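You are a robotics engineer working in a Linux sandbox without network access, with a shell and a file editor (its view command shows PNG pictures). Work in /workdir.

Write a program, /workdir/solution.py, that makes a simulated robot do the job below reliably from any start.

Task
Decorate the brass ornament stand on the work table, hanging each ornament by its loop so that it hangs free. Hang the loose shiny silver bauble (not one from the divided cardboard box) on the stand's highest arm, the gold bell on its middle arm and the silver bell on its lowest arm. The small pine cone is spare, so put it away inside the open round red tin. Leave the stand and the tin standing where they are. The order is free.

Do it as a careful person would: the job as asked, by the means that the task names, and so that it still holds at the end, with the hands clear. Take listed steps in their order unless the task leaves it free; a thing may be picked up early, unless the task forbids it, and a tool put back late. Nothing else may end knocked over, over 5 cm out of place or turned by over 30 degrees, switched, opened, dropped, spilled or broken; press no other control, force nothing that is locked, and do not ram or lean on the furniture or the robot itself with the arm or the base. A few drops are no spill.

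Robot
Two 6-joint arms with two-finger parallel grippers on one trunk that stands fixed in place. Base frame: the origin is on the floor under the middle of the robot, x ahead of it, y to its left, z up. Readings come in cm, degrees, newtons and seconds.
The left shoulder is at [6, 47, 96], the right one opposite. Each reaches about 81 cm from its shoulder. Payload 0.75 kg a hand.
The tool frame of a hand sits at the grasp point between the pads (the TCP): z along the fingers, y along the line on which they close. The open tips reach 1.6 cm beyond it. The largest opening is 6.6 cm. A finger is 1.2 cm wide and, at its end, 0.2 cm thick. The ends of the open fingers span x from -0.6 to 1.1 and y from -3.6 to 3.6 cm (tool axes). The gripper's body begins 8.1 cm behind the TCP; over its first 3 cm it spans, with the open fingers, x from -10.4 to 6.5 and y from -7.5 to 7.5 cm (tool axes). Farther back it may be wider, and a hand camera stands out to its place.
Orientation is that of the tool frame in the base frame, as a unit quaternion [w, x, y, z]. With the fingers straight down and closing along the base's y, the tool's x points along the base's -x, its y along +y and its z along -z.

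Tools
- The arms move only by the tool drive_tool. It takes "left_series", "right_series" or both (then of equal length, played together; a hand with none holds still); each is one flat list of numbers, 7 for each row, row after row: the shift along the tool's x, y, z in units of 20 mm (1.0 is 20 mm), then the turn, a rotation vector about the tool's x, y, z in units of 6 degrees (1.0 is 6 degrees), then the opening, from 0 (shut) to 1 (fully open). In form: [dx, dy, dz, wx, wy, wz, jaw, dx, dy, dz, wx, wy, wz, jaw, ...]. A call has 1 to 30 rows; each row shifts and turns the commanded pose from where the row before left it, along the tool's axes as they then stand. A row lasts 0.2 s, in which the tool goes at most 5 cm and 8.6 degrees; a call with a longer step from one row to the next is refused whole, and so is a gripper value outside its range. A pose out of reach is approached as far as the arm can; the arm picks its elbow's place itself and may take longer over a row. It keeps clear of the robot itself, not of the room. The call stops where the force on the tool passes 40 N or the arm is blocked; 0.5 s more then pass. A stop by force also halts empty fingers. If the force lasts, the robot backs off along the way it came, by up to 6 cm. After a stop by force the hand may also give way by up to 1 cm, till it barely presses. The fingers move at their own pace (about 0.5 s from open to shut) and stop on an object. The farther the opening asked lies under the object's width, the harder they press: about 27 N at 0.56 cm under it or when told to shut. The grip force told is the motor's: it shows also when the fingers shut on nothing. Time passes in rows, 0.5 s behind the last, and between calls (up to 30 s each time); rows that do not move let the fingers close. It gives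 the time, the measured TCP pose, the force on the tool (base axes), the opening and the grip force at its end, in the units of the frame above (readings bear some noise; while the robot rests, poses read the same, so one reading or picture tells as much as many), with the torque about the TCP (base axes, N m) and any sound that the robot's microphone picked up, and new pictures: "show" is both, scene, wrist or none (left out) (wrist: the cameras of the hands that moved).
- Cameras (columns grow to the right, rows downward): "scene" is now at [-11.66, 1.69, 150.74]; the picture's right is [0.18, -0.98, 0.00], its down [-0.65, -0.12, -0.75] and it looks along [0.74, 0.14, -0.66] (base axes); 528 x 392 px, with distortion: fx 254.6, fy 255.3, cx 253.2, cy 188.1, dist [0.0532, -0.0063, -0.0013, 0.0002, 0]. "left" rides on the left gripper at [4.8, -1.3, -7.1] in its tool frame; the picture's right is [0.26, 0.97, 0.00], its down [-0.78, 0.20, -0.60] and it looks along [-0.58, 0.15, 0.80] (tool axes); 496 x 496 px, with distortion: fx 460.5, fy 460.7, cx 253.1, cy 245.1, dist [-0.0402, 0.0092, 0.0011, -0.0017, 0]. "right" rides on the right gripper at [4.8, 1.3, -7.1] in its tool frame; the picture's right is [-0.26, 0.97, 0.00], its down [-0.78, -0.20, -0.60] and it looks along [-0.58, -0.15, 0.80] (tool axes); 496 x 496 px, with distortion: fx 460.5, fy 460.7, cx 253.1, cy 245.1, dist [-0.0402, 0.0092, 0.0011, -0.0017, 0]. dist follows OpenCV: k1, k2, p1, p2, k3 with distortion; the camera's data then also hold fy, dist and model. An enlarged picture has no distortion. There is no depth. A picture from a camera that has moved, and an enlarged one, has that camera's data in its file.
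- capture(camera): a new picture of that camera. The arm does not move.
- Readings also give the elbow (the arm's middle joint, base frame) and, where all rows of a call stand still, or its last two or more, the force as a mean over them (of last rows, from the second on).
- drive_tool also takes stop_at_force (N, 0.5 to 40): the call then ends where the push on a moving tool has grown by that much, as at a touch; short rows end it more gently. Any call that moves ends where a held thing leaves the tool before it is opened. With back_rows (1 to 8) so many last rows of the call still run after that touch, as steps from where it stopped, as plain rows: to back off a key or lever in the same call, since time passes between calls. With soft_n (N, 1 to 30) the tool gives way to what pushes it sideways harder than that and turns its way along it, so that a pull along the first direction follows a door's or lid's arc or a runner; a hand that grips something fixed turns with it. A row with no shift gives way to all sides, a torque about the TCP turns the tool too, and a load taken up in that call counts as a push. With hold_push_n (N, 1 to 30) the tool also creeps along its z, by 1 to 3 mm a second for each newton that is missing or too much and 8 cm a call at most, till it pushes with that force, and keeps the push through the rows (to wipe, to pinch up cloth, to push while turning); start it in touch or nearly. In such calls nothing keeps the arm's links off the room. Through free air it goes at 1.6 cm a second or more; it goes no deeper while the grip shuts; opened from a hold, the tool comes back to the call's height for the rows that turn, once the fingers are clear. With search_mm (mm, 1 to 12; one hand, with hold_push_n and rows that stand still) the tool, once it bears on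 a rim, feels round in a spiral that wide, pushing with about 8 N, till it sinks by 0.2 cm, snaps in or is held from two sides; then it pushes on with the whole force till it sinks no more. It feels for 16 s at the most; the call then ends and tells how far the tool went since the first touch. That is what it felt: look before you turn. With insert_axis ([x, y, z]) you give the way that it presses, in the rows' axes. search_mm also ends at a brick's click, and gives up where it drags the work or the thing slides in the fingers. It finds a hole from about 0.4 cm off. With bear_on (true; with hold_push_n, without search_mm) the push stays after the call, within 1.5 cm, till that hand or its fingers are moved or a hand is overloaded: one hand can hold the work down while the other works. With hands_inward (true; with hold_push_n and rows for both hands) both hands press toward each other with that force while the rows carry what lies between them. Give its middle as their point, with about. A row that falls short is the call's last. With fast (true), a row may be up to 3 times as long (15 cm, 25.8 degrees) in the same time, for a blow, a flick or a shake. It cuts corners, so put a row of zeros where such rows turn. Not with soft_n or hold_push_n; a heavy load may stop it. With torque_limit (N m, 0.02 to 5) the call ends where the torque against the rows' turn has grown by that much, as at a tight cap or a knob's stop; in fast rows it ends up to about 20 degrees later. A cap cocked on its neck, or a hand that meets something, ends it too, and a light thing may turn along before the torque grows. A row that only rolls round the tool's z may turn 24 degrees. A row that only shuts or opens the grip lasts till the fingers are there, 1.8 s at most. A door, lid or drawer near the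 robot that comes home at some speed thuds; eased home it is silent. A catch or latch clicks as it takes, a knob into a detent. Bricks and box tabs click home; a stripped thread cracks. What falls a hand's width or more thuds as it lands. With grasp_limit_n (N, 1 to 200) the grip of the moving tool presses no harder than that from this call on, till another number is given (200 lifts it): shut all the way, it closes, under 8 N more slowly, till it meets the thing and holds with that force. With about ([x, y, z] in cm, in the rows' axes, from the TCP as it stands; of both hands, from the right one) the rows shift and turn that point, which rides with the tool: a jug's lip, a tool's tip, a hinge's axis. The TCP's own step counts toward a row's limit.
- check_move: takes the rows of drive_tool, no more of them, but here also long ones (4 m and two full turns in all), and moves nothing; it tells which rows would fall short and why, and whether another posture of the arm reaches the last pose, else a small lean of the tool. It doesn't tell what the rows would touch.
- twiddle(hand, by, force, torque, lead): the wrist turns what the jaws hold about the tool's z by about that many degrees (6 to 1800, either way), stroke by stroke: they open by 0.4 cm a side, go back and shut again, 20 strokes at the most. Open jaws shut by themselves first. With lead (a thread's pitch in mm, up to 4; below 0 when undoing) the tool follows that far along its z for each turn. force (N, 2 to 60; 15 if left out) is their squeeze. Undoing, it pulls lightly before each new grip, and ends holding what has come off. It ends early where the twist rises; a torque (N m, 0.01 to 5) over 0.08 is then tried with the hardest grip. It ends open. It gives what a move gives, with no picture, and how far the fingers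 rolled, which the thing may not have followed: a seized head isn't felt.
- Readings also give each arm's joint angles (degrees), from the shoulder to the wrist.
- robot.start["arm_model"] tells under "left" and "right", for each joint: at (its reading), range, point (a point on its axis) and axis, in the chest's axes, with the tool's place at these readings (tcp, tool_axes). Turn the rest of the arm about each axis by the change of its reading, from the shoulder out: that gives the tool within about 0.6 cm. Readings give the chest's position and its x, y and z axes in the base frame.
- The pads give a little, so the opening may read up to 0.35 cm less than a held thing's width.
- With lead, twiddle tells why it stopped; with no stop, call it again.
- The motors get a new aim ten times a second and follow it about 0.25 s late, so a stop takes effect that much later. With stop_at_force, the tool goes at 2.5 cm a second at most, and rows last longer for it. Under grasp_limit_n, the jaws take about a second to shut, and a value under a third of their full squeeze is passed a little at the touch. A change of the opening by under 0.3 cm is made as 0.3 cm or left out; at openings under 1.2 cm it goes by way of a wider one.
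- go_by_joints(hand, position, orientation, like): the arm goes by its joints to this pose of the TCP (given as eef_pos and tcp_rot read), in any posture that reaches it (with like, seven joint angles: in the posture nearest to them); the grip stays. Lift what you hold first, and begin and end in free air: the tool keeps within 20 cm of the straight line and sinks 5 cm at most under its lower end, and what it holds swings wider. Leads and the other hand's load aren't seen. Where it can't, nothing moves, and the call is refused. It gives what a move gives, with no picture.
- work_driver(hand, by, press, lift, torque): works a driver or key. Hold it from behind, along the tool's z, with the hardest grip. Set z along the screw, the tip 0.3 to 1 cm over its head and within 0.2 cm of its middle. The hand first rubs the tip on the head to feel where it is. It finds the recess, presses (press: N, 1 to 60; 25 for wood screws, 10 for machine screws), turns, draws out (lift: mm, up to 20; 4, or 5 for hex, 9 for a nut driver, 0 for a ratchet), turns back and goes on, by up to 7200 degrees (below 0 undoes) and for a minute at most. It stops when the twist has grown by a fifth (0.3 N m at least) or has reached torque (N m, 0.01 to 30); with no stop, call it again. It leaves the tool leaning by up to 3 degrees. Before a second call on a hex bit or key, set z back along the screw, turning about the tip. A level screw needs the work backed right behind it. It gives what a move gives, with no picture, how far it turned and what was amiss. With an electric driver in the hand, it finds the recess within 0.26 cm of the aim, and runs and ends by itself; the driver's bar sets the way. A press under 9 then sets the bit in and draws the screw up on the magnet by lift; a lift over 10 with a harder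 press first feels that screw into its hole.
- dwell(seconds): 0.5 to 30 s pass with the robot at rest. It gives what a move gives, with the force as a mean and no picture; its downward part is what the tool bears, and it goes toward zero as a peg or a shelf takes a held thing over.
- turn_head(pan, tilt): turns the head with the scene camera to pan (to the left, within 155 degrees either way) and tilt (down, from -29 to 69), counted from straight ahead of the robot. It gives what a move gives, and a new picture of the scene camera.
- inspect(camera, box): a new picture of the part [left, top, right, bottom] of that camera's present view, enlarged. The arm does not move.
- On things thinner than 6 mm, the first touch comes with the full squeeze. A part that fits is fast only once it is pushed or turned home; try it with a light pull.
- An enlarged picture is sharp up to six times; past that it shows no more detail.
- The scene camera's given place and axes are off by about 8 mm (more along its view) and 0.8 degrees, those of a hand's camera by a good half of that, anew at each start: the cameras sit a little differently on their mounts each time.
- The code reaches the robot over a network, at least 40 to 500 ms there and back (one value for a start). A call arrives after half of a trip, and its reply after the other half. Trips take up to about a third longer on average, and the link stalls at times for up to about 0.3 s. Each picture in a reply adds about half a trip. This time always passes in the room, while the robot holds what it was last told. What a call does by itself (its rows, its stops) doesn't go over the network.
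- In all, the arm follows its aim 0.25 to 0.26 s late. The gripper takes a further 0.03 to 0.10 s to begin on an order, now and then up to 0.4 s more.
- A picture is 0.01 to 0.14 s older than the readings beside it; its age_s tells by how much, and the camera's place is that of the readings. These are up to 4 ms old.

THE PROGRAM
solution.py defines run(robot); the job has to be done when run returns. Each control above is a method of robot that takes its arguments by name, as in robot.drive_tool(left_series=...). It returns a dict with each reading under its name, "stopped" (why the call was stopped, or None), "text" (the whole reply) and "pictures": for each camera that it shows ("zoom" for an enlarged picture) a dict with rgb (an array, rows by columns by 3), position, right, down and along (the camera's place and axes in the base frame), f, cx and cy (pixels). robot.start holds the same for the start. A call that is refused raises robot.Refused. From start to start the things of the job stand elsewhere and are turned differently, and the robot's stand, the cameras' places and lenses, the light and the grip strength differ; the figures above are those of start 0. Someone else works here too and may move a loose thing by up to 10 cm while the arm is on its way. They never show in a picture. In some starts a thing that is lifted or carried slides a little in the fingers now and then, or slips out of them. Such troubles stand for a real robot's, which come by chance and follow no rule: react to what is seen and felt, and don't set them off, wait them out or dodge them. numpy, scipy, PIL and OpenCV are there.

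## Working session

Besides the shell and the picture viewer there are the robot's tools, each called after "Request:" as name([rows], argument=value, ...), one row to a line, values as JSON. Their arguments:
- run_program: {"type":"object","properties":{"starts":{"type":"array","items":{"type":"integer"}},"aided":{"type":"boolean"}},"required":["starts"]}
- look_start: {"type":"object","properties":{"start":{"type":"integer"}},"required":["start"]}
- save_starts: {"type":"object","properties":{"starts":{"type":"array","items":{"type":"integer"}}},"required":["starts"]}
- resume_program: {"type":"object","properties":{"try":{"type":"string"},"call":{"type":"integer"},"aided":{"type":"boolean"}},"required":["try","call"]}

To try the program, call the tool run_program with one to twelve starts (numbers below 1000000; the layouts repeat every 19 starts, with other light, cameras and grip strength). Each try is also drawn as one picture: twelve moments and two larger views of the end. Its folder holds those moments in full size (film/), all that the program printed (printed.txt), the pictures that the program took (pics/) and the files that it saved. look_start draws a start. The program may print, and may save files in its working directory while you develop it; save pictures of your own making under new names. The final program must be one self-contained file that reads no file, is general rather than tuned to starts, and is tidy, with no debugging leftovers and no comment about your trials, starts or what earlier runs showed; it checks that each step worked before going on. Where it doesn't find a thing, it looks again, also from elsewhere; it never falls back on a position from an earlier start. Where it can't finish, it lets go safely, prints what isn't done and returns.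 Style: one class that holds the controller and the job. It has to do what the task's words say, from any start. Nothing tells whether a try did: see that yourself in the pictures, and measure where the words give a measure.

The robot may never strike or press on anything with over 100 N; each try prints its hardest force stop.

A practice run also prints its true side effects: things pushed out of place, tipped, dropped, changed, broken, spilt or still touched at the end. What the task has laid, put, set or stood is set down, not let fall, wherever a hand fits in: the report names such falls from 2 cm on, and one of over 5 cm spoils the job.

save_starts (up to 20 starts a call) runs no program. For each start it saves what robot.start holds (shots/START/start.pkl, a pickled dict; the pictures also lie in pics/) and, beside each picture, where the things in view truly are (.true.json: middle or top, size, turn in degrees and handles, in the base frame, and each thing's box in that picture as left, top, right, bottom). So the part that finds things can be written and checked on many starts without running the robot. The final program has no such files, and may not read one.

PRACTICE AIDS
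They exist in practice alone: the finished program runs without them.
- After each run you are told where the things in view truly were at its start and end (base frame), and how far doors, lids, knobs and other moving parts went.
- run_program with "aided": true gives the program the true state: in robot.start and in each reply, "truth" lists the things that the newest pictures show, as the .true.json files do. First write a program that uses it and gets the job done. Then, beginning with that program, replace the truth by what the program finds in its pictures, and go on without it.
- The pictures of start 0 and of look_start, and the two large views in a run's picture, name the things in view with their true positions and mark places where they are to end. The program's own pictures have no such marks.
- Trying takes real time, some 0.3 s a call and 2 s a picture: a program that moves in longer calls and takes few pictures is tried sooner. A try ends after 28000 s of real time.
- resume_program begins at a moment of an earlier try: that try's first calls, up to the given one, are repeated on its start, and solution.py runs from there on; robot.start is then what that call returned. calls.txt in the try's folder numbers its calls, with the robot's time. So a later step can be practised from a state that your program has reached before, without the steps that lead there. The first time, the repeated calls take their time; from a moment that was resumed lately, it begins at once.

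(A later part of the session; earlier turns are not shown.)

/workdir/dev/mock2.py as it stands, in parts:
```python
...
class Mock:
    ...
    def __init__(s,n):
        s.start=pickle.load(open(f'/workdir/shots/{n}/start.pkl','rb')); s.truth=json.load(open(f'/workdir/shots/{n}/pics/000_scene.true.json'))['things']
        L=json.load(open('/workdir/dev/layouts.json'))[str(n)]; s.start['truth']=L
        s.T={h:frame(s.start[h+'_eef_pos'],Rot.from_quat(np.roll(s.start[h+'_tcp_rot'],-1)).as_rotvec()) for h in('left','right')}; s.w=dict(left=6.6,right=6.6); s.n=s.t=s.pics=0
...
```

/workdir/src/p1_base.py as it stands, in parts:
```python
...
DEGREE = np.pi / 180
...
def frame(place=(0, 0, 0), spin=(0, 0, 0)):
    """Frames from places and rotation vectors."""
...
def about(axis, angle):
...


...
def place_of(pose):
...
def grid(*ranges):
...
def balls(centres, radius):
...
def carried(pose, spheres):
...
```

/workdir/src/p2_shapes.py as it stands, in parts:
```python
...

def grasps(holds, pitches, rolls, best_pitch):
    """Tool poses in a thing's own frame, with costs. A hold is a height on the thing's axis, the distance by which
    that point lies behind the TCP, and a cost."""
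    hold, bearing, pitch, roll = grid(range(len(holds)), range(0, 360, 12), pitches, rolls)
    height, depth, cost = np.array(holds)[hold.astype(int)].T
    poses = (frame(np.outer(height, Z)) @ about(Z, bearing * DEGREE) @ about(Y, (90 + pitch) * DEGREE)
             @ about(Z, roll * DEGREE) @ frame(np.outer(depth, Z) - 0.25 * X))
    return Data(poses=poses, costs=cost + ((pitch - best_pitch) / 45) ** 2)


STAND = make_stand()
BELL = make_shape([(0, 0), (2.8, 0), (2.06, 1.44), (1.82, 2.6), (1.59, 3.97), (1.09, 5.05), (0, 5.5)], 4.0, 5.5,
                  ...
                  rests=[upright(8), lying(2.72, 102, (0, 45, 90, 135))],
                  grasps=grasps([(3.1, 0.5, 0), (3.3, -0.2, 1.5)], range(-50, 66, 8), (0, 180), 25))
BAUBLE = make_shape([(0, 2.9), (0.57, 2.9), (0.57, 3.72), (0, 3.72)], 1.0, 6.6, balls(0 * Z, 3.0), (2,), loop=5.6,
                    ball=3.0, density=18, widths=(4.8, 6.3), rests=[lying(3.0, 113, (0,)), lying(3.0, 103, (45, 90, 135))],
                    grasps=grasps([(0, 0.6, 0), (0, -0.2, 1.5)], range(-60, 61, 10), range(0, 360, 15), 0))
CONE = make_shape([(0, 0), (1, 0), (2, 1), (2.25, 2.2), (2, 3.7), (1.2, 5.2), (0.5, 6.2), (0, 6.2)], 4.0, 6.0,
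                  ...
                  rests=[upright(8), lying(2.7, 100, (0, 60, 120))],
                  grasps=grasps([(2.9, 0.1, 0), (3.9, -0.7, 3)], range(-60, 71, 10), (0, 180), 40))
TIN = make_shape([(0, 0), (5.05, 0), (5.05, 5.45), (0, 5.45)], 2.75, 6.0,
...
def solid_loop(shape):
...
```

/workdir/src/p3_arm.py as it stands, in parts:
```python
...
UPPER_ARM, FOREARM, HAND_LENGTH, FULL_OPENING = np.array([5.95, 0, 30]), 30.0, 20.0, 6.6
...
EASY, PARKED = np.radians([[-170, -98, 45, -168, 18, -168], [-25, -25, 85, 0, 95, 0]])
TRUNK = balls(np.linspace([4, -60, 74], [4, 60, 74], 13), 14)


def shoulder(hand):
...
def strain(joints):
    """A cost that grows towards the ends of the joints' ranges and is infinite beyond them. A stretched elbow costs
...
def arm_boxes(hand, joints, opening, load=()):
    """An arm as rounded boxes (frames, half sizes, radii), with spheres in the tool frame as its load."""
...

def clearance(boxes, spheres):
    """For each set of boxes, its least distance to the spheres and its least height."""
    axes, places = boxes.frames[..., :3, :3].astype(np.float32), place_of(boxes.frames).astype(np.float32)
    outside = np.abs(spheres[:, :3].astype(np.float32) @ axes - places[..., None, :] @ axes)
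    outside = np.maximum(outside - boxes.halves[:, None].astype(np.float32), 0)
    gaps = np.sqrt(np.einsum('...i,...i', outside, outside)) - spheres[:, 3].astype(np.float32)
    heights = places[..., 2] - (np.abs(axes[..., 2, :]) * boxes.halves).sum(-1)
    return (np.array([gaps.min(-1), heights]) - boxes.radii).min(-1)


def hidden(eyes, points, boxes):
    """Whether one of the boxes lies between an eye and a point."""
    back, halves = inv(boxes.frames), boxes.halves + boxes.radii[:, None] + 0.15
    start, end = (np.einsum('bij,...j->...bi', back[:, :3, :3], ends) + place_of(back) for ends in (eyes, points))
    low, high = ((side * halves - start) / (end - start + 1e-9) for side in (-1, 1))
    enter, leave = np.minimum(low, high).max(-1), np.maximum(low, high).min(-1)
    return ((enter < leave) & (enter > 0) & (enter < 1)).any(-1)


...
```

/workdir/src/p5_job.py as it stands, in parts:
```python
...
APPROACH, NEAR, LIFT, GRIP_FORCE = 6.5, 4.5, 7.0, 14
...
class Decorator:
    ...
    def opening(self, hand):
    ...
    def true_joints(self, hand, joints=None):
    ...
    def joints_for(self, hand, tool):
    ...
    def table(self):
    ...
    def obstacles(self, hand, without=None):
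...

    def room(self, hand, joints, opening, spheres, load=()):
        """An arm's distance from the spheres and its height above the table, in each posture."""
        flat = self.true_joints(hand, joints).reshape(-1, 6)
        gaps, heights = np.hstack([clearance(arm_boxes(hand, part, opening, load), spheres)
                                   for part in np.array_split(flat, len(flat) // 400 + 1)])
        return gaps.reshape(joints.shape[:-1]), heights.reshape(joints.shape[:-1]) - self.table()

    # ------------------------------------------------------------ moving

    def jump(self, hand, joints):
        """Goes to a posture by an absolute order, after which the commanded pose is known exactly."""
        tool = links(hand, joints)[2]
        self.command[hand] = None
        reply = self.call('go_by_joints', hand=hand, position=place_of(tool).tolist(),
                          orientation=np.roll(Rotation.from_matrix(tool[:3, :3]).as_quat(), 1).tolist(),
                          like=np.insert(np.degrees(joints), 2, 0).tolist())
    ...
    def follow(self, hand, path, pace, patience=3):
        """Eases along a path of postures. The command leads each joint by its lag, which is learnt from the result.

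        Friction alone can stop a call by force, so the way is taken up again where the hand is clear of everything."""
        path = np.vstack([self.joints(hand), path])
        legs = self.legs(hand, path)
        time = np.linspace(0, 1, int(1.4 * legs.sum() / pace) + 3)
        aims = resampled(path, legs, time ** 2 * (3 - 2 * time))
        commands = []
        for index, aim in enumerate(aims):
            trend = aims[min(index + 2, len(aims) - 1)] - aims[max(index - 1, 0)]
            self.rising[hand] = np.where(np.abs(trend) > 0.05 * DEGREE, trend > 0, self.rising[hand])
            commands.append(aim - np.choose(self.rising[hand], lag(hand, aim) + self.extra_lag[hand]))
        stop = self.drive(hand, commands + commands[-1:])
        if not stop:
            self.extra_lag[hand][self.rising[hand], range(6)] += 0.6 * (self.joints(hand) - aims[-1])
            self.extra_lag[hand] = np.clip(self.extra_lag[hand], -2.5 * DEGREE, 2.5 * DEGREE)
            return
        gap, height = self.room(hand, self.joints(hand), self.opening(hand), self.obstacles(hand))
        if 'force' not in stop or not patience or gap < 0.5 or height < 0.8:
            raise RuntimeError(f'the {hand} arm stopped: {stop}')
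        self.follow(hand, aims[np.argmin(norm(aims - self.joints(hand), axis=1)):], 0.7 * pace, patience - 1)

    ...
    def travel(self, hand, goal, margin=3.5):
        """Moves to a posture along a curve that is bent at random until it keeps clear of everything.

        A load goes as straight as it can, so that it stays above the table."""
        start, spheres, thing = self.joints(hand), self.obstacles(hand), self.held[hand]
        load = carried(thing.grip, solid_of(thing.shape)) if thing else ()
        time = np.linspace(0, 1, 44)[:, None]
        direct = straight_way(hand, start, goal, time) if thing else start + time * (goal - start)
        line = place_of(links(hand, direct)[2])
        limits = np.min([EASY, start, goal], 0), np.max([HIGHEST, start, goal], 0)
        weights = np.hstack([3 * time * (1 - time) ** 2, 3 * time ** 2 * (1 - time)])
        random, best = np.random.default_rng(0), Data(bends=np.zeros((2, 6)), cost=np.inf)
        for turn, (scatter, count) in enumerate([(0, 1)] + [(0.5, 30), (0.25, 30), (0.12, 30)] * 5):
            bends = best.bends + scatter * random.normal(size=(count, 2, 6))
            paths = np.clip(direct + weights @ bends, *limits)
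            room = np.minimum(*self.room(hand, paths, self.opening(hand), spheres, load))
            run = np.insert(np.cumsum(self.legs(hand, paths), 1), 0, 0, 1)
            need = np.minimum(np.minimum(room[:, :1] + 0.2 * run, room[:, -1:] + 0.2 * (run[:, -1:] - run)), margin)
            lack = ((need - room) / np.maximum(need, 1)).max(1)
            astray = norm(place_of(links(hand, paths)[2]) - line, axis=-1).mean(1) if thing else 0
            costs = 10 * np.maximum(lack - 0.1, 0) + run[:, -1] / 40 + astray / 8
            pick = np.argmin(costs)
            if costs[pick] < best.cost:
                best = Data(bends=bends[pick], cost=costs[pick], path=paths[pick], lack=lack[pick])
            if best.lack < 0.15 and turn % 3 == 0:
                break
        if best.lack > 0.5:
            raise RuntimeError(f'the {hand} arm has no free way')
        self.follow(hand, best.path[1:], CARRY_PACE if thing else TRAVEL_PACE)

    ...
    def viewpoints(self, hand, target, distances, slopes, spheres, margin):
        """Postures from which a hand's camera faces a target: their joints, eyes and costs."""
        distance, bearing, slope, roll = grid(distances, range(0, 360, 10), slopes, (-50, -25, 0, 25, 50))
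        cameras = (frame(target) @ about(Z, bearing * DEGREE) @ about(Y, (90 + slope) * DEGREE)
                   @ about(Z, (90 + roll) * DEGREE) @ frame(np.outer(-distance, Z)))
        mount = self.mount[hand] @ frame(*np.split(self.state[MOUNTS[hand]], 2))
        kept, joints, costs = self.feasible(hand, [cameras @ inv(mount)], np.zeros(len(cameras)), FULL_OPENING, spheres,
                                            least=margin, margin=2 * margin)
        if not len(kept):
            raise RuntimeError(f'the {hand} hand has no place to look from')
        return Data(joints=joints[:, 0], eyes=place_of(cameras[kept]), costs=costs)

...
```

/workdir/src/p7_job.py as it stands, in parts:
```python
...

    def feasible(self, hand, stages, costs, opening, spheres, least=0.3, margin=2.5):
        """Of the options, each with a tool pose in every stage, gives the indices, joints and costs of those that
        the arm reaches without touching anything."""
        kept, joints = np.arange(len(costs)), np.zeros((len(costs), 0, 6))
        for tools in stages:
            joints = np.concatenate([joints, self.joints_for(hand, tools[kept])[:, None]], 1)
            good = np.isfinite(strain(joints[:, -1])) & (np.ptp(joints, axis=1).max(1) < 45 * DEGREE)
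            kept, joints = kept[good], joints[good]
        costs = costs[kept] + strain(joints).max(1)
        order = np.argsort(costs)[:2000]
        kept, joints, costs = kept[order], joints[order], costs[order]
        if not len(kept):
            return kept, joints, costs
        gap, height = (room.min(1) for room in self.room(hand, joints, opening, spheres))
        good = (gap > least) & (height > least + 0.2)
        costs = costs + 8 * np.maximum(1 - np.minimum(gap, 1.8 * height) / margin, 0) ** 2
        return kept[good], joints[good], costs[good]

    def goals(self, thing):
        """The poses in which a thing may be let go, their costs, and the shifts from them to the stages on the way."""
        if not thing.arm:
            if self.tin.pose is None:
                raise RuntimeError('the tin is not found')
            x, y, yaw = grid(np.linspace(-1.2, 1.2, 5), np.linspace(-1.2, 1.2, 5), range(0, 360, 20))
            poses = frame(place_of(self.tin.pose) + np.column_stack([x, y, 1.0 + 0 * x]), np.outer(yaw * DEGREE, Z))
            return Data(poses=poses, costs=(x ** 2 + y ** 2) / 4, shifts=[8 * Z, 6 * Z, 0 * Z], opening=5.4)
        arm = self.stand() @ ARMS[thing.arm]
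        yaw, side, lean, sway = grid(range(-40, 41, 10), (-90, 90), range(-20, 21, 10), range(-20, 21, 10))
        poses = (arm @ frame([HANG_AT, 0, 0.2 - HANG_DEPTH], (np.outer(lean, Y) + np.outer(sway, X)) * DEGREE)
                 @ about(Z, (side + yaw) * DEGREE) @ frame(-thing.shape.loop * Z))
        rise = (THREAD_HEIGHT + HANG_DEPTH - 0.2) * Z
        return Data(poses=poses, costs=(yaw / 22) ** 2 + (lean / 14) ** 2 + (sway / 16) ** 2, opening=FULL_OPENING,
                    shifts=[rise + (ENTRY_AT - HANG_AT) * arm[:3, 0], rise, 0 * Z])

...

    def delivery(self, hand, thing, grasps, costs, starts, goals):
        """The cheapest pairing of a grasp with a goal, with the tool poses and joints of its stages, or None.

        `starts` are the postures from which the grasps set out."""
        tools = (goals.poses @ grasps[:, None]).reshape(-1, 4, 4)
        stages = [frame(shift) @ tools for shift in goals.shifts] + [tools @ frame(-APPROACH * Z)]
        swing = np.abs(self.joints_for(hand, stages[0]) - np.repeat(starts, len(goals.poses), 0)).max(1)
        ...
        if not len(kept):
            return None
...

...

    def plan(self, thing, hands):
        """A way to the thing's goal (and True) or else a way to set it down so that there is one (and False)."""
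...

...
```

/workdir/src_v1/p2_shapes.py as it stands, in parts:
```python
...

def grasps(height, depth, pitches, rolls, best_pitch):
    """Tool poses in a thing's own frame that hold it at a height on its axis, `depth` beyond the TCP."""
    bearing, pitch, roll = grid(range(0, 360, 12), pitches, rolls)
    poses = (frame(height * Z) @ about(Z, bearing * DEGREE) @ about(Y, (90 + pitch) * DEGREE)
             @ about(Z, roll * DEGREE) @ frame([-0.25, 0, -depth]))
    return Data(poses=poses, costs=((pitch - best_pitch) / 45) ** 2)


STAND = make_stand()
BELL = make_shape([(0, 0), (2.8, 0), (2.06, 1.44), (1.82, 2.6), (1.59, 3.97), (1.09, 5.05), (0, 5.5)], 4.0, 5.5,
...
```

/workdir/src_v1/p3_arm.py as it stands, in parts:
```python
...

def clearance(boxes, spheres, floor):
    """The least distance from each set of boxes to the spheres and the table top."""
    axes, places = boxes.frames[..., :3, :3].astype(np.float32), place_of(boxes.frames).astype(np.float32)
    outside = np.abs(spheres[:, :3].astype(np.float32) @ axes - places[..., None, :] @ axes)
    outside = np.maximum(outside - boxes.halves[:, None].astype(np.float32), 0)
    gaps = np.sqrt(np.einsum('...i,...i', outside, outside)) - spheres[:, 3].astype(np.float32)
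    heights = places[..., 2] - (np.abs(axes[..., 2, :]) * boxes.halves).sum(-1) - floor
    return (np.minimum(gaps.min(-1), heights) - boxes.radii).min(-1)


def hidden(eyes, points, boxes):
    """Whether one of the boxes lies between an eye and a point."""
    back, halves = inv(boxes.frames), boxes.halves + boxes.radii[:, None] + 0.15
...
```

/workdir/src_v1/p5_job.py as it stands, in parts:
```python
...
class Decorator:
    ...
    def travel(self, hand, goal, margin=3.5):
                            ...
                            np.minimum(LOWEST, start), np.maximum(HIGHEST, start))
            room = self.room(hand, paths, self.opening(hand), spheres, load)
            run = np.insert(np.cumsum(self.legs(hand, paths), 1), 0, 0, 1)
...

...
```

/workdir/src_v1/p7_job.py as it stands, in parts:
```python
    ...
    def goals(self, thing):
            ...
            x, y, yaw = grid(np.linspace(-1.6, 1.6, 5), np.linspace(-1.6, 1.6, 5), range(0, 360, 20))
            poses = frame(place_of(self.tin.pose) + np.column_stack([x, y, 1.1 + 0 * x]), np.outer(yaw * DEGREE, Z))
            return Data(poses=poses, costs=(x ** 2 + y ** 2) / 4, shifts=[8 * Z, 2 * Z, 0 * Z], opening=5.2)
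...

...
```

```bash
cd /workdir && cat > dev/ed.py <<'E'
def sub(path, old, new):
    path='/workdir/src/'+path if '/' not in path else path
    s=open(path).read(); assert s.count(old)==1, (path, s.count(old), old); open(path,'w').write(s.replace(old,new))
def between(path, a, b, new):
    path='/workdir/src/'+path if '/' not in path else path
    s=open(path).read(); assert s.count(a)==1,(a,s.count(a)); i=s.index(a); j=s.index(b,i) if b else len(s); open(path,'w').write(s[:i]+new+s[j:])
E
python3 - <<'E'
import sys; sys.path.insert(0,'/workdir/dev')
from ed import *
between('p2_shapes.py','def grasps(','STAND = make','''def grasps(height, depth, pitches, rolls, best_pitch):
    """Tool poses in a thing's own frame, with costs, that hold it at a height on its axis, `depth` behind the TCP."""
    bearing, pitch, roll = grid(range(0, 360, 12), pitches, rolls)
    poses = (frame(height * Z) @ about(Z, bearing * DEGREE) @ about(Y, (90 + pitch) * DEGREE)
             @ about(Z, roll * DEGREE) @ frame([-0.25, 0, depth]))
    return Data(poses=poses, costs=((pitch - best_pitch) / 45) ** 2)


''')
sub('p2_shapes.py','[(3.1, 0.5, 0), (3.3, -0.2, 1.5)]','3.15, 0.4')
sub('p2_shapes.py','[(0, 0.6, 0), (0, -0.2, 1.5)]','0, 0.4')
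sub('p2_shapes.py','[(2.9, 0.1, 0), (3.9, -0.7, 3)], range(-60, 71, 10)','3.7, -0.6, range(-60, 81, 10)')
between('p3_arm.py','def clearance(','def hidden','''def clearance(boxes, spheres, floor):
    """The least distance from an arm's boxes to the spheres and the table top, which the fingers may come closer to."""
    axes, places = boxes.frames[..., :3, :3].astype(np.float32), place_of(boxes.frames).astype(np.float32)
    outside = np.abs(spheres[:, :3].astype(np.float32) @ axes - places[..., None, :] @ axes)
    outside = np.maximum(outside - boxes.halves[:, None].astype(np.float32), 0)
    gaps = np.sqrt(np.einsum('...i,...i', outside, outside)) - spheres[:, 3].astype(np.float32)
    heights = places[..., 2] - (np.abs(axes[..., 2, :]) * boxes.halves).sum(-1) - floor
    heights[..., FINGERS] += np.minimum(2 * heights[..., FINGERS] - 0.9, 1.3)
    return (np.minimum(gaps.min(-1), heights) - boxes.radii).min(-1)


''')
sub('p3_arm.py',"TRUNK = balls(np.linspace([4, -60, 74], [4, 60, 74], 13), 14)\n","TRUNK = balls(np.linspace([4, -60, 74], [4, 60, 74], 13), 14)\nFINGERS = slice(6, 14)\n")
between('p5_job.py','    def room(','    # ------------------------------------------------------------ moving','''    def room(self, hand, joints, opening, spheres, load=()):
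        """The clearance of an arm in each posture."""
        flat = self.true_joints(hand, joints).reshape(-1, 6)
        return np.concatenate([clearance(arm_boxes(hand, part, opening, load), spheres, self.table())
                               for part in np.array_split(flat, len(flat) // 200 + 1)]).reshape(joints.shape[:-1])

''')
sub('p5_job.py','''        gap, height = self.room(hand, self.joints(hand), self.opening(hand), self.obstacles(hand))
        if 'force' not in stop or not patience or gap < 0.5 or height < 0.8:''','''        room = self.room(hand, self.joints(hand), self.opening(hand), self.obstacles(hand))
        if 'force' not in stop or not patience or room < 0.5:''')
sub('p5_job.py','room = np.minimum(*self.room(hand, paths, self.opening(hand), spheres, load))','room = self.room(hand, paths, self.opening(hand), spheres, load)')
between('p7_job.py','    def feasible(','    def goals(','''    def feasible(self, hand, stages, costs, opening, spheres, least=0.3, margin=2.5, limit=np.inf):
        """Of the options, each with a tool pose in every stage, gives the indices, joints and costs of those that
        the arm reaches without touching anything and that cost less than the limit."""
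        kept, joints = np.arange(len(costs)), np.zeros((len(costs), 0, 6))
        for tools in stages:
            joints = np.concatenate([joints, self.joints_for(hand, tools[kept])[:, None]], 1)
            total = costs[kept] + strain(joints).max(1)
            good = (total < limit) & (np.ptp(joints, axis=1).max(1) < 45 * DEGREE)
            kept, joints, costs_so_far = kept[good], joints[good], total[good]
        room, total = np.full(len(kept), margin), costs_so_far
        for stage in np.roll(range(len(stages)), 2):
            room = np.minimum(room, self.room(hand, joints[:, stage], opening, spheres))
            total = costs_so_far + 8 * (1 - room / margin) ** 2
            good = (room > least) & (total < limit)
            kept, joints, room, costs_so_far, total = (each[good] for each in (kept, joints, room, costs_so_far, total))
        return kept, joints, total

''')
between('p7_job.py','    def delivery(','    def plan(','''    def delivery(self, hand, thing, grasps, costs, starts, goals, best=None):
        """The cheapest pairing of a grasp with a goal, with the tool poses and joints of its stages, if it beats the
        best so far. `starts` are the postures from which the grasps set out."""
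        costs, spheres = np.add.outer(costs, goals.costs).ravel(), self.obstacles(hand, thing)
        for pairs in np.array_split(np.argsort(costs), len(costs) // 3000 + 1):
            limit = best.cost if best else np.inf
            if costs[pairs[0]] + 1 > limit:
                break
            grasp, goal = divmod(pairs, len(goals.poses))
            tools = goals.poses[goal] @ grasps[grasp]
            stages = [frame(shift) @ tools for shift in goals.shifts] + [tools @ frame(-APPROACH * Z)]
            swing = np.abs(self.joints_for(hand, stages[0]) - starts[grasp]).max(1)
            kept, joints, totals = self.feasible(hand, stages, costs[pairs] + 0.6 * swing, goals.opening, spheres,
                                                 limit=limit)
            if len(kept):
                pick = np.argmin(totals)
                best = Data(hand=hand, grasp=grasps[grasp[kept[pick]]], goal=goals.poses[goal[kept[pick]]], goals=goals,
                            cost=totals[pick], tools=[stage[kept[pick]] for stage in stages], joints=joints[pick])
        return best

    def transfer(self, thing, pose, goals, hands):
        """The best way to take a thing from a pose to one of the goals, or None."""
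        best, shape = None, thing.shape
        tools = pose @ shape.grasps.poses
        stages = [tools @ frame(-APPROACH * Z), tools, frame(LIFT * Z) @ tools]
        for hand in hands:
            spheres = np.vstack([self.obstacles(hand, thing), carried(pose, solid_loop(shape) - [0, 0, 0, 0.5])])
            kept, joints, costs = self.feasible(hand, stages, shape.grasps.costs, FULL_OPENING, spheres)
            order = np.argsort(costs)[:400]
            if len(order):
                best = self.delivery(hand, thing, shape.grasps.poses[kept[order]], costs[order], joints[order, -1],
                                     goals, best)
        return best

''')
sub('p7_job.py','1.0 + 0 * x','1.1 + 0 * x')
sub('p5_job.py','least=margin, margin=2 * margin','least=margin, margin=2.0 * margin')
E
dev/build.sh hooks && (timeout 550 python3 dev/mock2.py 0 1 2 3 4 5 6 7 8 9 > /tmp/a.txt; cp /tmp/mock/log.txt /tmp/log_a.txt); cat /tmp/a.txt;  grep -E "=====|^ *[0-9.]+ c[0-9]+ plan|!!|Error" /tmp/log_a.txt | awk '/ plan /{n++; if(n%2==1) next} {print}' | sed -E 's/^ *[0-9.]+ c[0-9]+ plan//; s/yz [-0-9.]+ xz [-0-9.]+//g; s/hold \[[^]]*\]//; s/  +/ /g; s/\.([] ])/\1/g' | head -52
```

```text
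1479 solution.py
mock 0 calls 114 pics 36 sim s 293 cpu 16.3 []
mock 1 calls 112 pics 37 sim s 284 cpu 9.3 []
mock 2 calls 110 pics 37 sim s 278 cpu 12.2 []
mock 3 calls 109 pics 34 sim s 279 cpu 19.9 []
mock 4 calls 111 pics 38 sim s 274 cpu 18.0 []
mock 5 calls 108 pics 34 sim s 278 cpu 20.8 []
mock 6 calls 112 pics 37 sim s 275 cpu 20.0 []
mock 7 calls 112 pics 37 sim s 289 cpu 9.5 []
mock 8 calls 111 pics 37 sim s 285 cpu 8.8 []
mock 9 calls 107 pics 34 sim s 281 cpu 16.2 []
 ===== 0
 gold bell left True cost 4.1 | pick head -84 pitch 46 | goal head -66 pitch 46 tilt 0 yaw 10 q [ 20 52 70 55 50 -98] [ 33 40 58 31 47 -47] cpu 0.2
 silver bauble left True cost 9.0 | pick head 5 pitch 48 | goal head -72 pitch -41 tilt 10 yaw 10 q [ 30 60 53 -41 37 68] [ 38 49 89 155 94 150] cpu 0.2
 silver bell left True cost 14.6 | pick head -117 pitch 30 | goal head -2 pitch 30 tilt 0 yaw 40 q [ 43 64 55 69 63 -109] [ 64 52 56 -65 58 93] cpu 0.2
 pine cone right True cost 4.6 | pick head -10 pitch 70 | goal head -4 pitch 70 tilt 0 q [ 56 29 102 -27 43 85] [ 31 49 62 -14 53 42] cpu 2.3
 293.4 c114 ===== 1
 gold bell left True cost 12.4 | pick head -42 pitch 38 | goal head -54 pitch 33 tilt 10 yaw 39 q [ 19 59 60 60 21 -72] [ 25 39 67 52 32 -54] cpu 0.2
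 silver bauble left True cost 14.8 | pick head 1 pitch 33 | goal head -84 pitch -43 tilt 10 yaw 20 q [ 21 65 53 -68 20 92] [ 24 56 72 140 98 158] cpu 0.1
 silver bell left True cost 4.6 | pick head -9 pitch 38 | goal head -14 pitch 38 tilt 0 yaw 20 q [ 60 51 78 -74 40 108] [ 50 42 71 -55 35 75] cpu 0.2
 pine cone right True cost 17.0 | pick head 80 pitch 60 | goal head 40 pitch 60 tilt 0 q [ 36 43 79 33 40 -66] [ 25 63 37 10 51 -20] cpu 0.7
 284.3 c112 ===== 2
 gold bell left True cost 5.8 | pick head -69 pitch 38 | goal head -69 pitch 31 tilt 10 yaw 20 q [ 14 60 59 64 46 -96] [ 21 45 57 59 48 -69] cpu 0.2
 silver bauble left True cost 14.6 | pick head 1 pitch 33 | goal head -84 pitch -43 tilt 10 yaw 20 q [ 21 65 53 -68 20 92] [ 24 56 72 140 98 158] cpu 0.1
 silver bell left True cost 7.0 | pick head -14 pitch 30 | goal head -14 pitch 30 tilt 0 yaw -20 q [ 60 56 72 -88 39 115] [ 51 41 76 -77 33 96] cpu 0.2
 pine cone right True cost 4.3 | pick head 123 pitch 70 | goal head 88 pitch 70 tilt 0 q [ 37 45 72 23 63 -96] [ 21 48 65 21 61 -77] cpu 2.7
 278.3 c110 ===== 3
 gold bell left True cost 4.3 | pick head -81 pitch 46 | goal head -66 pitch 46 tilt 0 yaw 10 q [ 23 55 64 53 48 -91] [ 33 40 58 31 47 -47] cpu 0.1
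 silver bauble left True cost 9.0 | pick head 5 pitch 48 | goal head -72 pitch -41 tilt 10 yaw 10 q [ 30 60 53 -41 37 68] [ 38 49 89 155 94 150] cpu 0.2
 silver bell right True cost 4.3 | pick head -44 pitch 38 | goal head -14 pitch 33 tilt 10 yaw 10 q [ 66 57 64 -48 84 126] [ 61 44 69 -63 66 92] cpu 0.3
 pine cone right True cost 4.4 | pick head 117 pitch 70 | goal head 88 pitch 70 tilt 0 q [ 36 27 106 28 46 -100] [ 19 40 80 23 55 -82] cpu 5.3
 278.9 c109 ===== 4
 gold bell left True cost 9.9 | pick head -50 pitch 46 | goal head -67 pitch 39 tilt 10 yaw -39 q [ 23 55 64 45 27 -62] [ 28 41 60 44 45 -52] cpu 0.3
 silver bauble left True cost 11.3 | pick head 5 pitch 48 | goal head -72 pitch -41 tilt 10 yaw 10 q [ 25 65 44 -34 38 58] [ 32 50 86 151 94 154] cpu 0.2
 silver bell right True cost 9.9 | pick head -35 pitch 46 | goal head 66 pitch 46 tilt 0 yaw 20 q [ 61 58 58 -46 75 113] [ 41 40 70 32 33 -46] cpu 0.2
 pine cone right True cost 4.2 | pick head -69 pitch 70 | goal head -64 pitch 70 tilt 0 q [ 51 43 76 -18 72 128] [ 37 46 68 -21 71 109] cpu 3.9
 274.3 c111 ===== 5
 gold bell left True cost 4.3 | pick head -81 pitch 46 | goal head -66 pitch 46 tilt 0 yaw 10 q [ 23 55 64 53 48 -91] [ 33 40 58 31 47 -47] cpu 0.2
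 silver bauble left True cost 9.0 | pick head 5 pitch 48 | goal head -72 pitch -41 tilt 10 yaw 10 q [ 30 60 53 -41 37 68] [ 38 49 89 155 94 150] cpu 0.3
 silver bell left True cost 6.5 | pick head -40 pitch 30 | goal head -13 pitch 25 tilt 10 yaw -10 q [ 66 50 86 -120 26 136] [ 63 48 67 -79 46 111] cpu 0.2
 pine cone right True cost 4.3 | pick head 23 pitch 70 | goal head -4 pitch 70 tilt 0 q [ 53 23 114 -22 27 48] [ 33 29 101 -21 36 53] cpu 5.7
 277.6 c108 ===== 6
 gold bell left True cost 4.1 | pick head -81 pitch 46 | goal head -66 pitch 46 tilt 0 yaw 10 q [ 28 52 71 56 42 -92] [ 38 38 62 28 43 -42] cpu 0.2
 silver bauble left True cost 8.8 | pick head 5 pitch 48 | goal head -72 pitch -41 tilt 10 yaw 10 q [ 35 58 58 -45 38 77] [ 44 48 90 159 93 146] cpu 0.3
 silver bell right True cost 5.4 | pick head -21 pitch 38 | goal head -17 pitch 24 tilt 14 yaw 29 q [ 70 44 94 -61 64 131] [ 64 40 82 -73 71 115] cpu 0.3
 pine cone right True cost 4.2 | pick head 95 pitch 70 | goal head 92 pitch 70 tilt 0 q [ 40 17 125 34 30 -83] [ 22 25 108 28 44 -90] cpu 5.4
 275.5 c112 ===== 7
 gold bell left True cost 5.8 | pick head -69 pitch 38 | goal head -69 pitch 31 tilt 10 yaw 20 q [ 14 60 59 64 46 -96] [ 21 45 57 59 48 -69] cpu 0.1
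 silver bauble left True cost 14.6 | pick head 1 pitch 33 | goal head -84 pitch -43 tilt 10 yaw 20 q [ 21 65 53 -68 20 92] [ 24 56 72 140 98 158] cpu 0.1
 silver bell left True cost 6.4 | pick head -86 pitch 38 | goal head -10 pitch 47 tilt 10 yaw 20 q [ 40 52 77 76 36 -105] [ 51 44 62 -38 45 67] cpu 0.1
 pine cone right True cost 5.9 | pick head 102 pitch 60 | goal head 32 pitch 60 tilt 0 q [ 36 39 88 39 47 -91] [ 21 51 62 9 38 -17] cpu 1.5
 289.3 c112 ===== 8
 gold bell left True cost 5.7 | pick head 3 pitch 38 | goal head -72 pitch 30 tilt 10 yaw 0 q [ 30 51 77 -81 26 102] [ 20 47 54 60 52 -72] cpu 0.2
 silver bauble left True cost 14.6 | pick head 1 pitch 33 | goal head -84 pitch -43 tilt 10 yaw 20 q [ 21 65 53 -68 20 92] [ 24 56 72 140 98 158] cpu 0.1
 silver bell left True cost 6.0 | pick head 3 pitch 30 | goal head -12 pitch 30 tilt 0 yaw 10 q [ 64 58 69 -76 55 116] [ 52 42 75 -76 35 96] cpu 0.2
 pine cone right True cost 6.9 | pick head 25 pitch 60 | goal head 24 pitch 60 tilt 0 q [ 47 41 84 -23 29 40] [28 55 53 -3 42 5] cpu 0.8
 284.6 c111 ===== 9
 gold bell left True cost 4.3 | pick head -81 pitch 46 | goal head -66 pitch 46 tilt 0 yaw 10 q [ 23 55 64 53 48 -91] [ 33 40 58 31 47 -47] cpu 0.2
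 silver bauble left True cost 9.0 | pick head 5 pitch 48 | goal head -72 pitch -41 tilt 10 yaw 10 q [ 30 60 53 -41 37 68] [ 38 49 89 155 94 150] cpu 0.2
 silver bell left True cost 7.3 | pick head -91 pitch 38 | goal head -15 pitch 46 tilt 10 yaw 0 q [ 50 54 71 73 32 -98] [ 60 47 57 -40 50 72] cpu 0.2
 pine cone right True cost 4.4 | pick head 144 pitch 70 | goal head 92 pitch 70 tilt 0 q [ 39 33 96 23 59 -118] [ 22 48 65 21 62 -79] cpu 4.3
```

Request:
run_program(starts=[0,8,1,4], aided=true)

```text
start 0: the program ran to its end; ended at 509 s after 203 calls; force stops 0; side effects: none; picture: runs/009_start0/film.png
truly, at the start (base frame, cm): shiny silver bauble middle [69.3, 21.3, 78.1], turned 135.0 degrees; top arm of the stand top [48.8, 3.5, 109.2], turned -135.0 degrees; gold bell ornament middle [56.9, 15.7, 80.6], turned 132.0 degrees; middle arm of the stand top [56.1, 5.2, 102.2], turned 160.0 degrees; silver bell ornament middle [38.9, -6.4, 80.6], turned 135.0 degrees; low arm of the stand top [47.2, -3.8, 96.2], turned -70.0 degrees; pine cone ornament middle [36.3, -13.1, 81.0], turned -46.0 degrees; round tin middle [59.0, -19.5, 78.7], turned -41.0 degrees
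truly, at the end (base frame, cm): shiny silver bauble middle [48.6, 3.7, 104.2], turned 52.0 degrees; top arm of the stand top [48.8, 3.5, 109.2], turned -135.0 degrees; gold bell ornament middle [56.3, 5.6, 98.0], turned 152.0 degrees; middle arm of the stand top [56.1, 5.2, 102.2], turned 160.0 degrees; silver bell ornament middle [47.2, -3.8, 92.0], turned 147.0 degrees; low arm of the stand top [47.2, -3.8, 96.2], turned -70.0 degrees; pine cone ornament middle [58.8, -19.5, 81.4], turned -33.0 degrees; round tin middle [59.0, -19.5, 78.7], turned -41.0 degrees
truly, parts that move: right back drawer slides from 0 (shut) to 320 (open) mm: 0 at the start, 0 to 0 on the way, 0 at the end
silver bauble: the loop cannot be seen
silver bauble: the silver bauble is not where it was

start 8: the program ran to its end; ended at 632 s after 232 calls; force stops 0; side effects: none; picture: runs/009_start8/film.png
truly, at the start (base frame, cm): shiny silver bauble middle [76.4, 28.3, 78.1], turned 135.0 degrees; top arm of the stand top [55.9, 10.6, 109.2], turned -135.0 degrees; gold bell ornament middle [65.1, 22.6, 80.6], turned -129.0 degrees; middle arm of the stand top [63.2, 12.2, 102.2], turned 160.0 degrees; silver bell ornament middle [46.0, 0.7, 80.6], turned 135.0 degrees; low arm of the stand top [54.2, 3.3, 96.2], turned -70.0 degrees; pine cone ornament middle [48.2, -6.9, 81.0], turned -119.0 degrees; round tin middle [65.3, -16.8, 78.7], turned 83.0 degrees
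truly, at the end (base frame, cm): shiny silver bauble middle [56.1, 10.4, 104.3], turned 87.0 degrees; top arm of the stand top [55.9, 10.6, 109.2], turned -135.0 degrees; gold bell ornament middle [63.3, 12.6, 98.0], turned 149.0 degrees; middle arm of the stand top [63.2, 12.2, 102.2], turned 160.0 degrees; silver bell ornament middle [53.7, 2.8, 92.2], turned 109.0 degrees; low arm of the stand top [54.2, 3.3, 96.2], turned -70.0 degrees; pine cone ornament middle [65.0, -16.6, 81.4], turned -119.0 degrees; round tin middle [65.3, -16.8, 78.7], turned 83.0 degrees
truly, parts that move: right back drawer slides from 0 (shut) to 320 (open) mm: 0 at the start, 0 to 0 on the way, 0 at the end
silver bauble: the loop cannot be seen
pine cone: no grasp leads to its place
pine cone: no grasp leads to its place
Not done: the pine cone is not seen in the tin.

start 1: the program ran to its end; ended at 733 s after 258 calls; force stops 0; side effects: none; picture: runs/009_start1/film.png
truly, at the start (base frame, cm): shiny silver bauble middle [76.4, 28.3, 78.1], turned 135.0 degrees; top arm of the stand top [55.9, 10.6, 109.2], turned -135.0 degrees; gold bell ornament middle [69.2, 18.5, 80.6], turned 126.0 degrees; middle arm of the stand top [63.2, 12.2, 102.2], turned 160.0 degrees; silver bell ornament middle [46.0, 0.7, 80.6], turned 135.0 degrees; low arm of the stand top [54.2, 3.3, 96.2], turned -70.0 degrees; pine cone ornament middle [48.5, -7.6, 81.0], turned -40.0 degrees; round tin middle [68.0, -15.4, 78.7], turned 118.0 degrees
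truly, at the end (base frame, cm): shiny silver bauble middle [76.4, 28.3, 78.1], turned 135.0 degrees; top arm of the stand top [55.8, 10.6, 109.2], turned -135.0 degrees; gold bell ornament middle [66.2, 10.2, 78.2], turned 164.0 degrees; middle arm of the stand top [63.2, 12.2, 102.2], turned 160.0 degrees; silver bell ornament middle [39.5, -4.4, 80.6], turned 138.0 degrees; low arm of the stand top [54.2, 3.3, 96.2], turned -70.0 degrees; pine cone ornament middle [67.0, -16.1, 81.4], turned -19.0 degrees; round tin middle [68.0, -15.5, 78.7], turned 119.0 degrees
truly, parts that move: right back drawer slides from 0 (shut) to 320 (open) mm: 0 at the start, 0 to 0 on the way, 0 at the end
gold bell: the loop cannot be seen
silver bauble: no grasp leads to its place
silver bell: the silver bell is not where it was
gold bell: its place is out of reach with this grip
silver bauble: no grasp leads to its place
silver bell: no grasp leads to its place
pine cone: no grasp leads to its place
gold bell: the left arm stopped: stopped in row 7 (left hand): the held thing left the tool; the commanded pose is now the measured one
silver bauble: no grasp leads to its place
pine cone: no grasp leads to its place
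gold bell: no grasp leads to its place
silver bauble: no grasp leads to its place
pine cone: no grasp leads to its place
gold bell: no grasp leads to its place
silver bauble: no grasp leads to its place
pine cone: no grasp leads to its place
gold bell: no grasp leads to its place
silver bauble: no grasp leads to its place
pine cone: no grasp leads to its place
gold bell: no grasp leads to its place
silver bauble: no grasp leads to its place
pine cone: no grasp leads to its place
Not done: the gold bell is not seen on the middle arm.
Not done: the silver bauble is not seen on the highest arm.
Not done: the silver bell is not seen on the lowest arm.
Not done: the pine cone is not seen in the tin.

start 4: the program ran to its end; ended at 556 s after 203 calls; force stops 0; side effects: none; picture: runs/009_start4/film.png
truly, at the start (base frame, cm): shiny silver bauble middle [72.9, 24.8, 78.1], turned 135.0 degrees; top arm of the stand top [52.3, 7.1, 109.2], turned -135.0 degrees; gold bell ornament middle [64.7, 15.9, 80.6], turned -50.0 degrees; middle arm of the stand top [59.7, 8.7, 102.2], turned 160.0 degrees; silver bell ornament middle [44.1, -6.2, 80.6], turned 169.0 degrees; low arm of the stand top [50.7, -0.3, 96.2], turned -70.0 degrees; pine cone ornament middle [40.3, -13.4, 81.0], turned 135.0 degrees; round tin middle [51.3, -21.0, 78.7], turned 50.0 degrees
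truly, at the end (base frame, cm): shiny silver bauble middle [52.3, 6.9, 104.2], turned 47.0 degrees; top arm of the stand top [52.3, 6.9, 109.2], turned -134.0 degrees; gold bell ornament middle [59.7, 8.9, 98.0], turned -53.0 degrees; middle arm of the stand top [59.6, 8.7, 102.2], turned 161.0 degrees; silver bell ornament middle [50.4, -0.6, 92.0], turned -85.0 degrees; low arm of the stand top [50.8, -0.5, 96.2], turned -69.0 degrees; pine cone ornament middle [50.2, -20.0, 81.4], turned 100.0 degrees; round tin middle [51.3, -21.0, 78.7], turned 50.0 degrees
truly, parts that move: right back drawer slides from 0 (shut) to 320 (open) mm: 0 at the start, 0 to 0 on the way, 0 at the end
silver bauble: the loop cannot be seen
```

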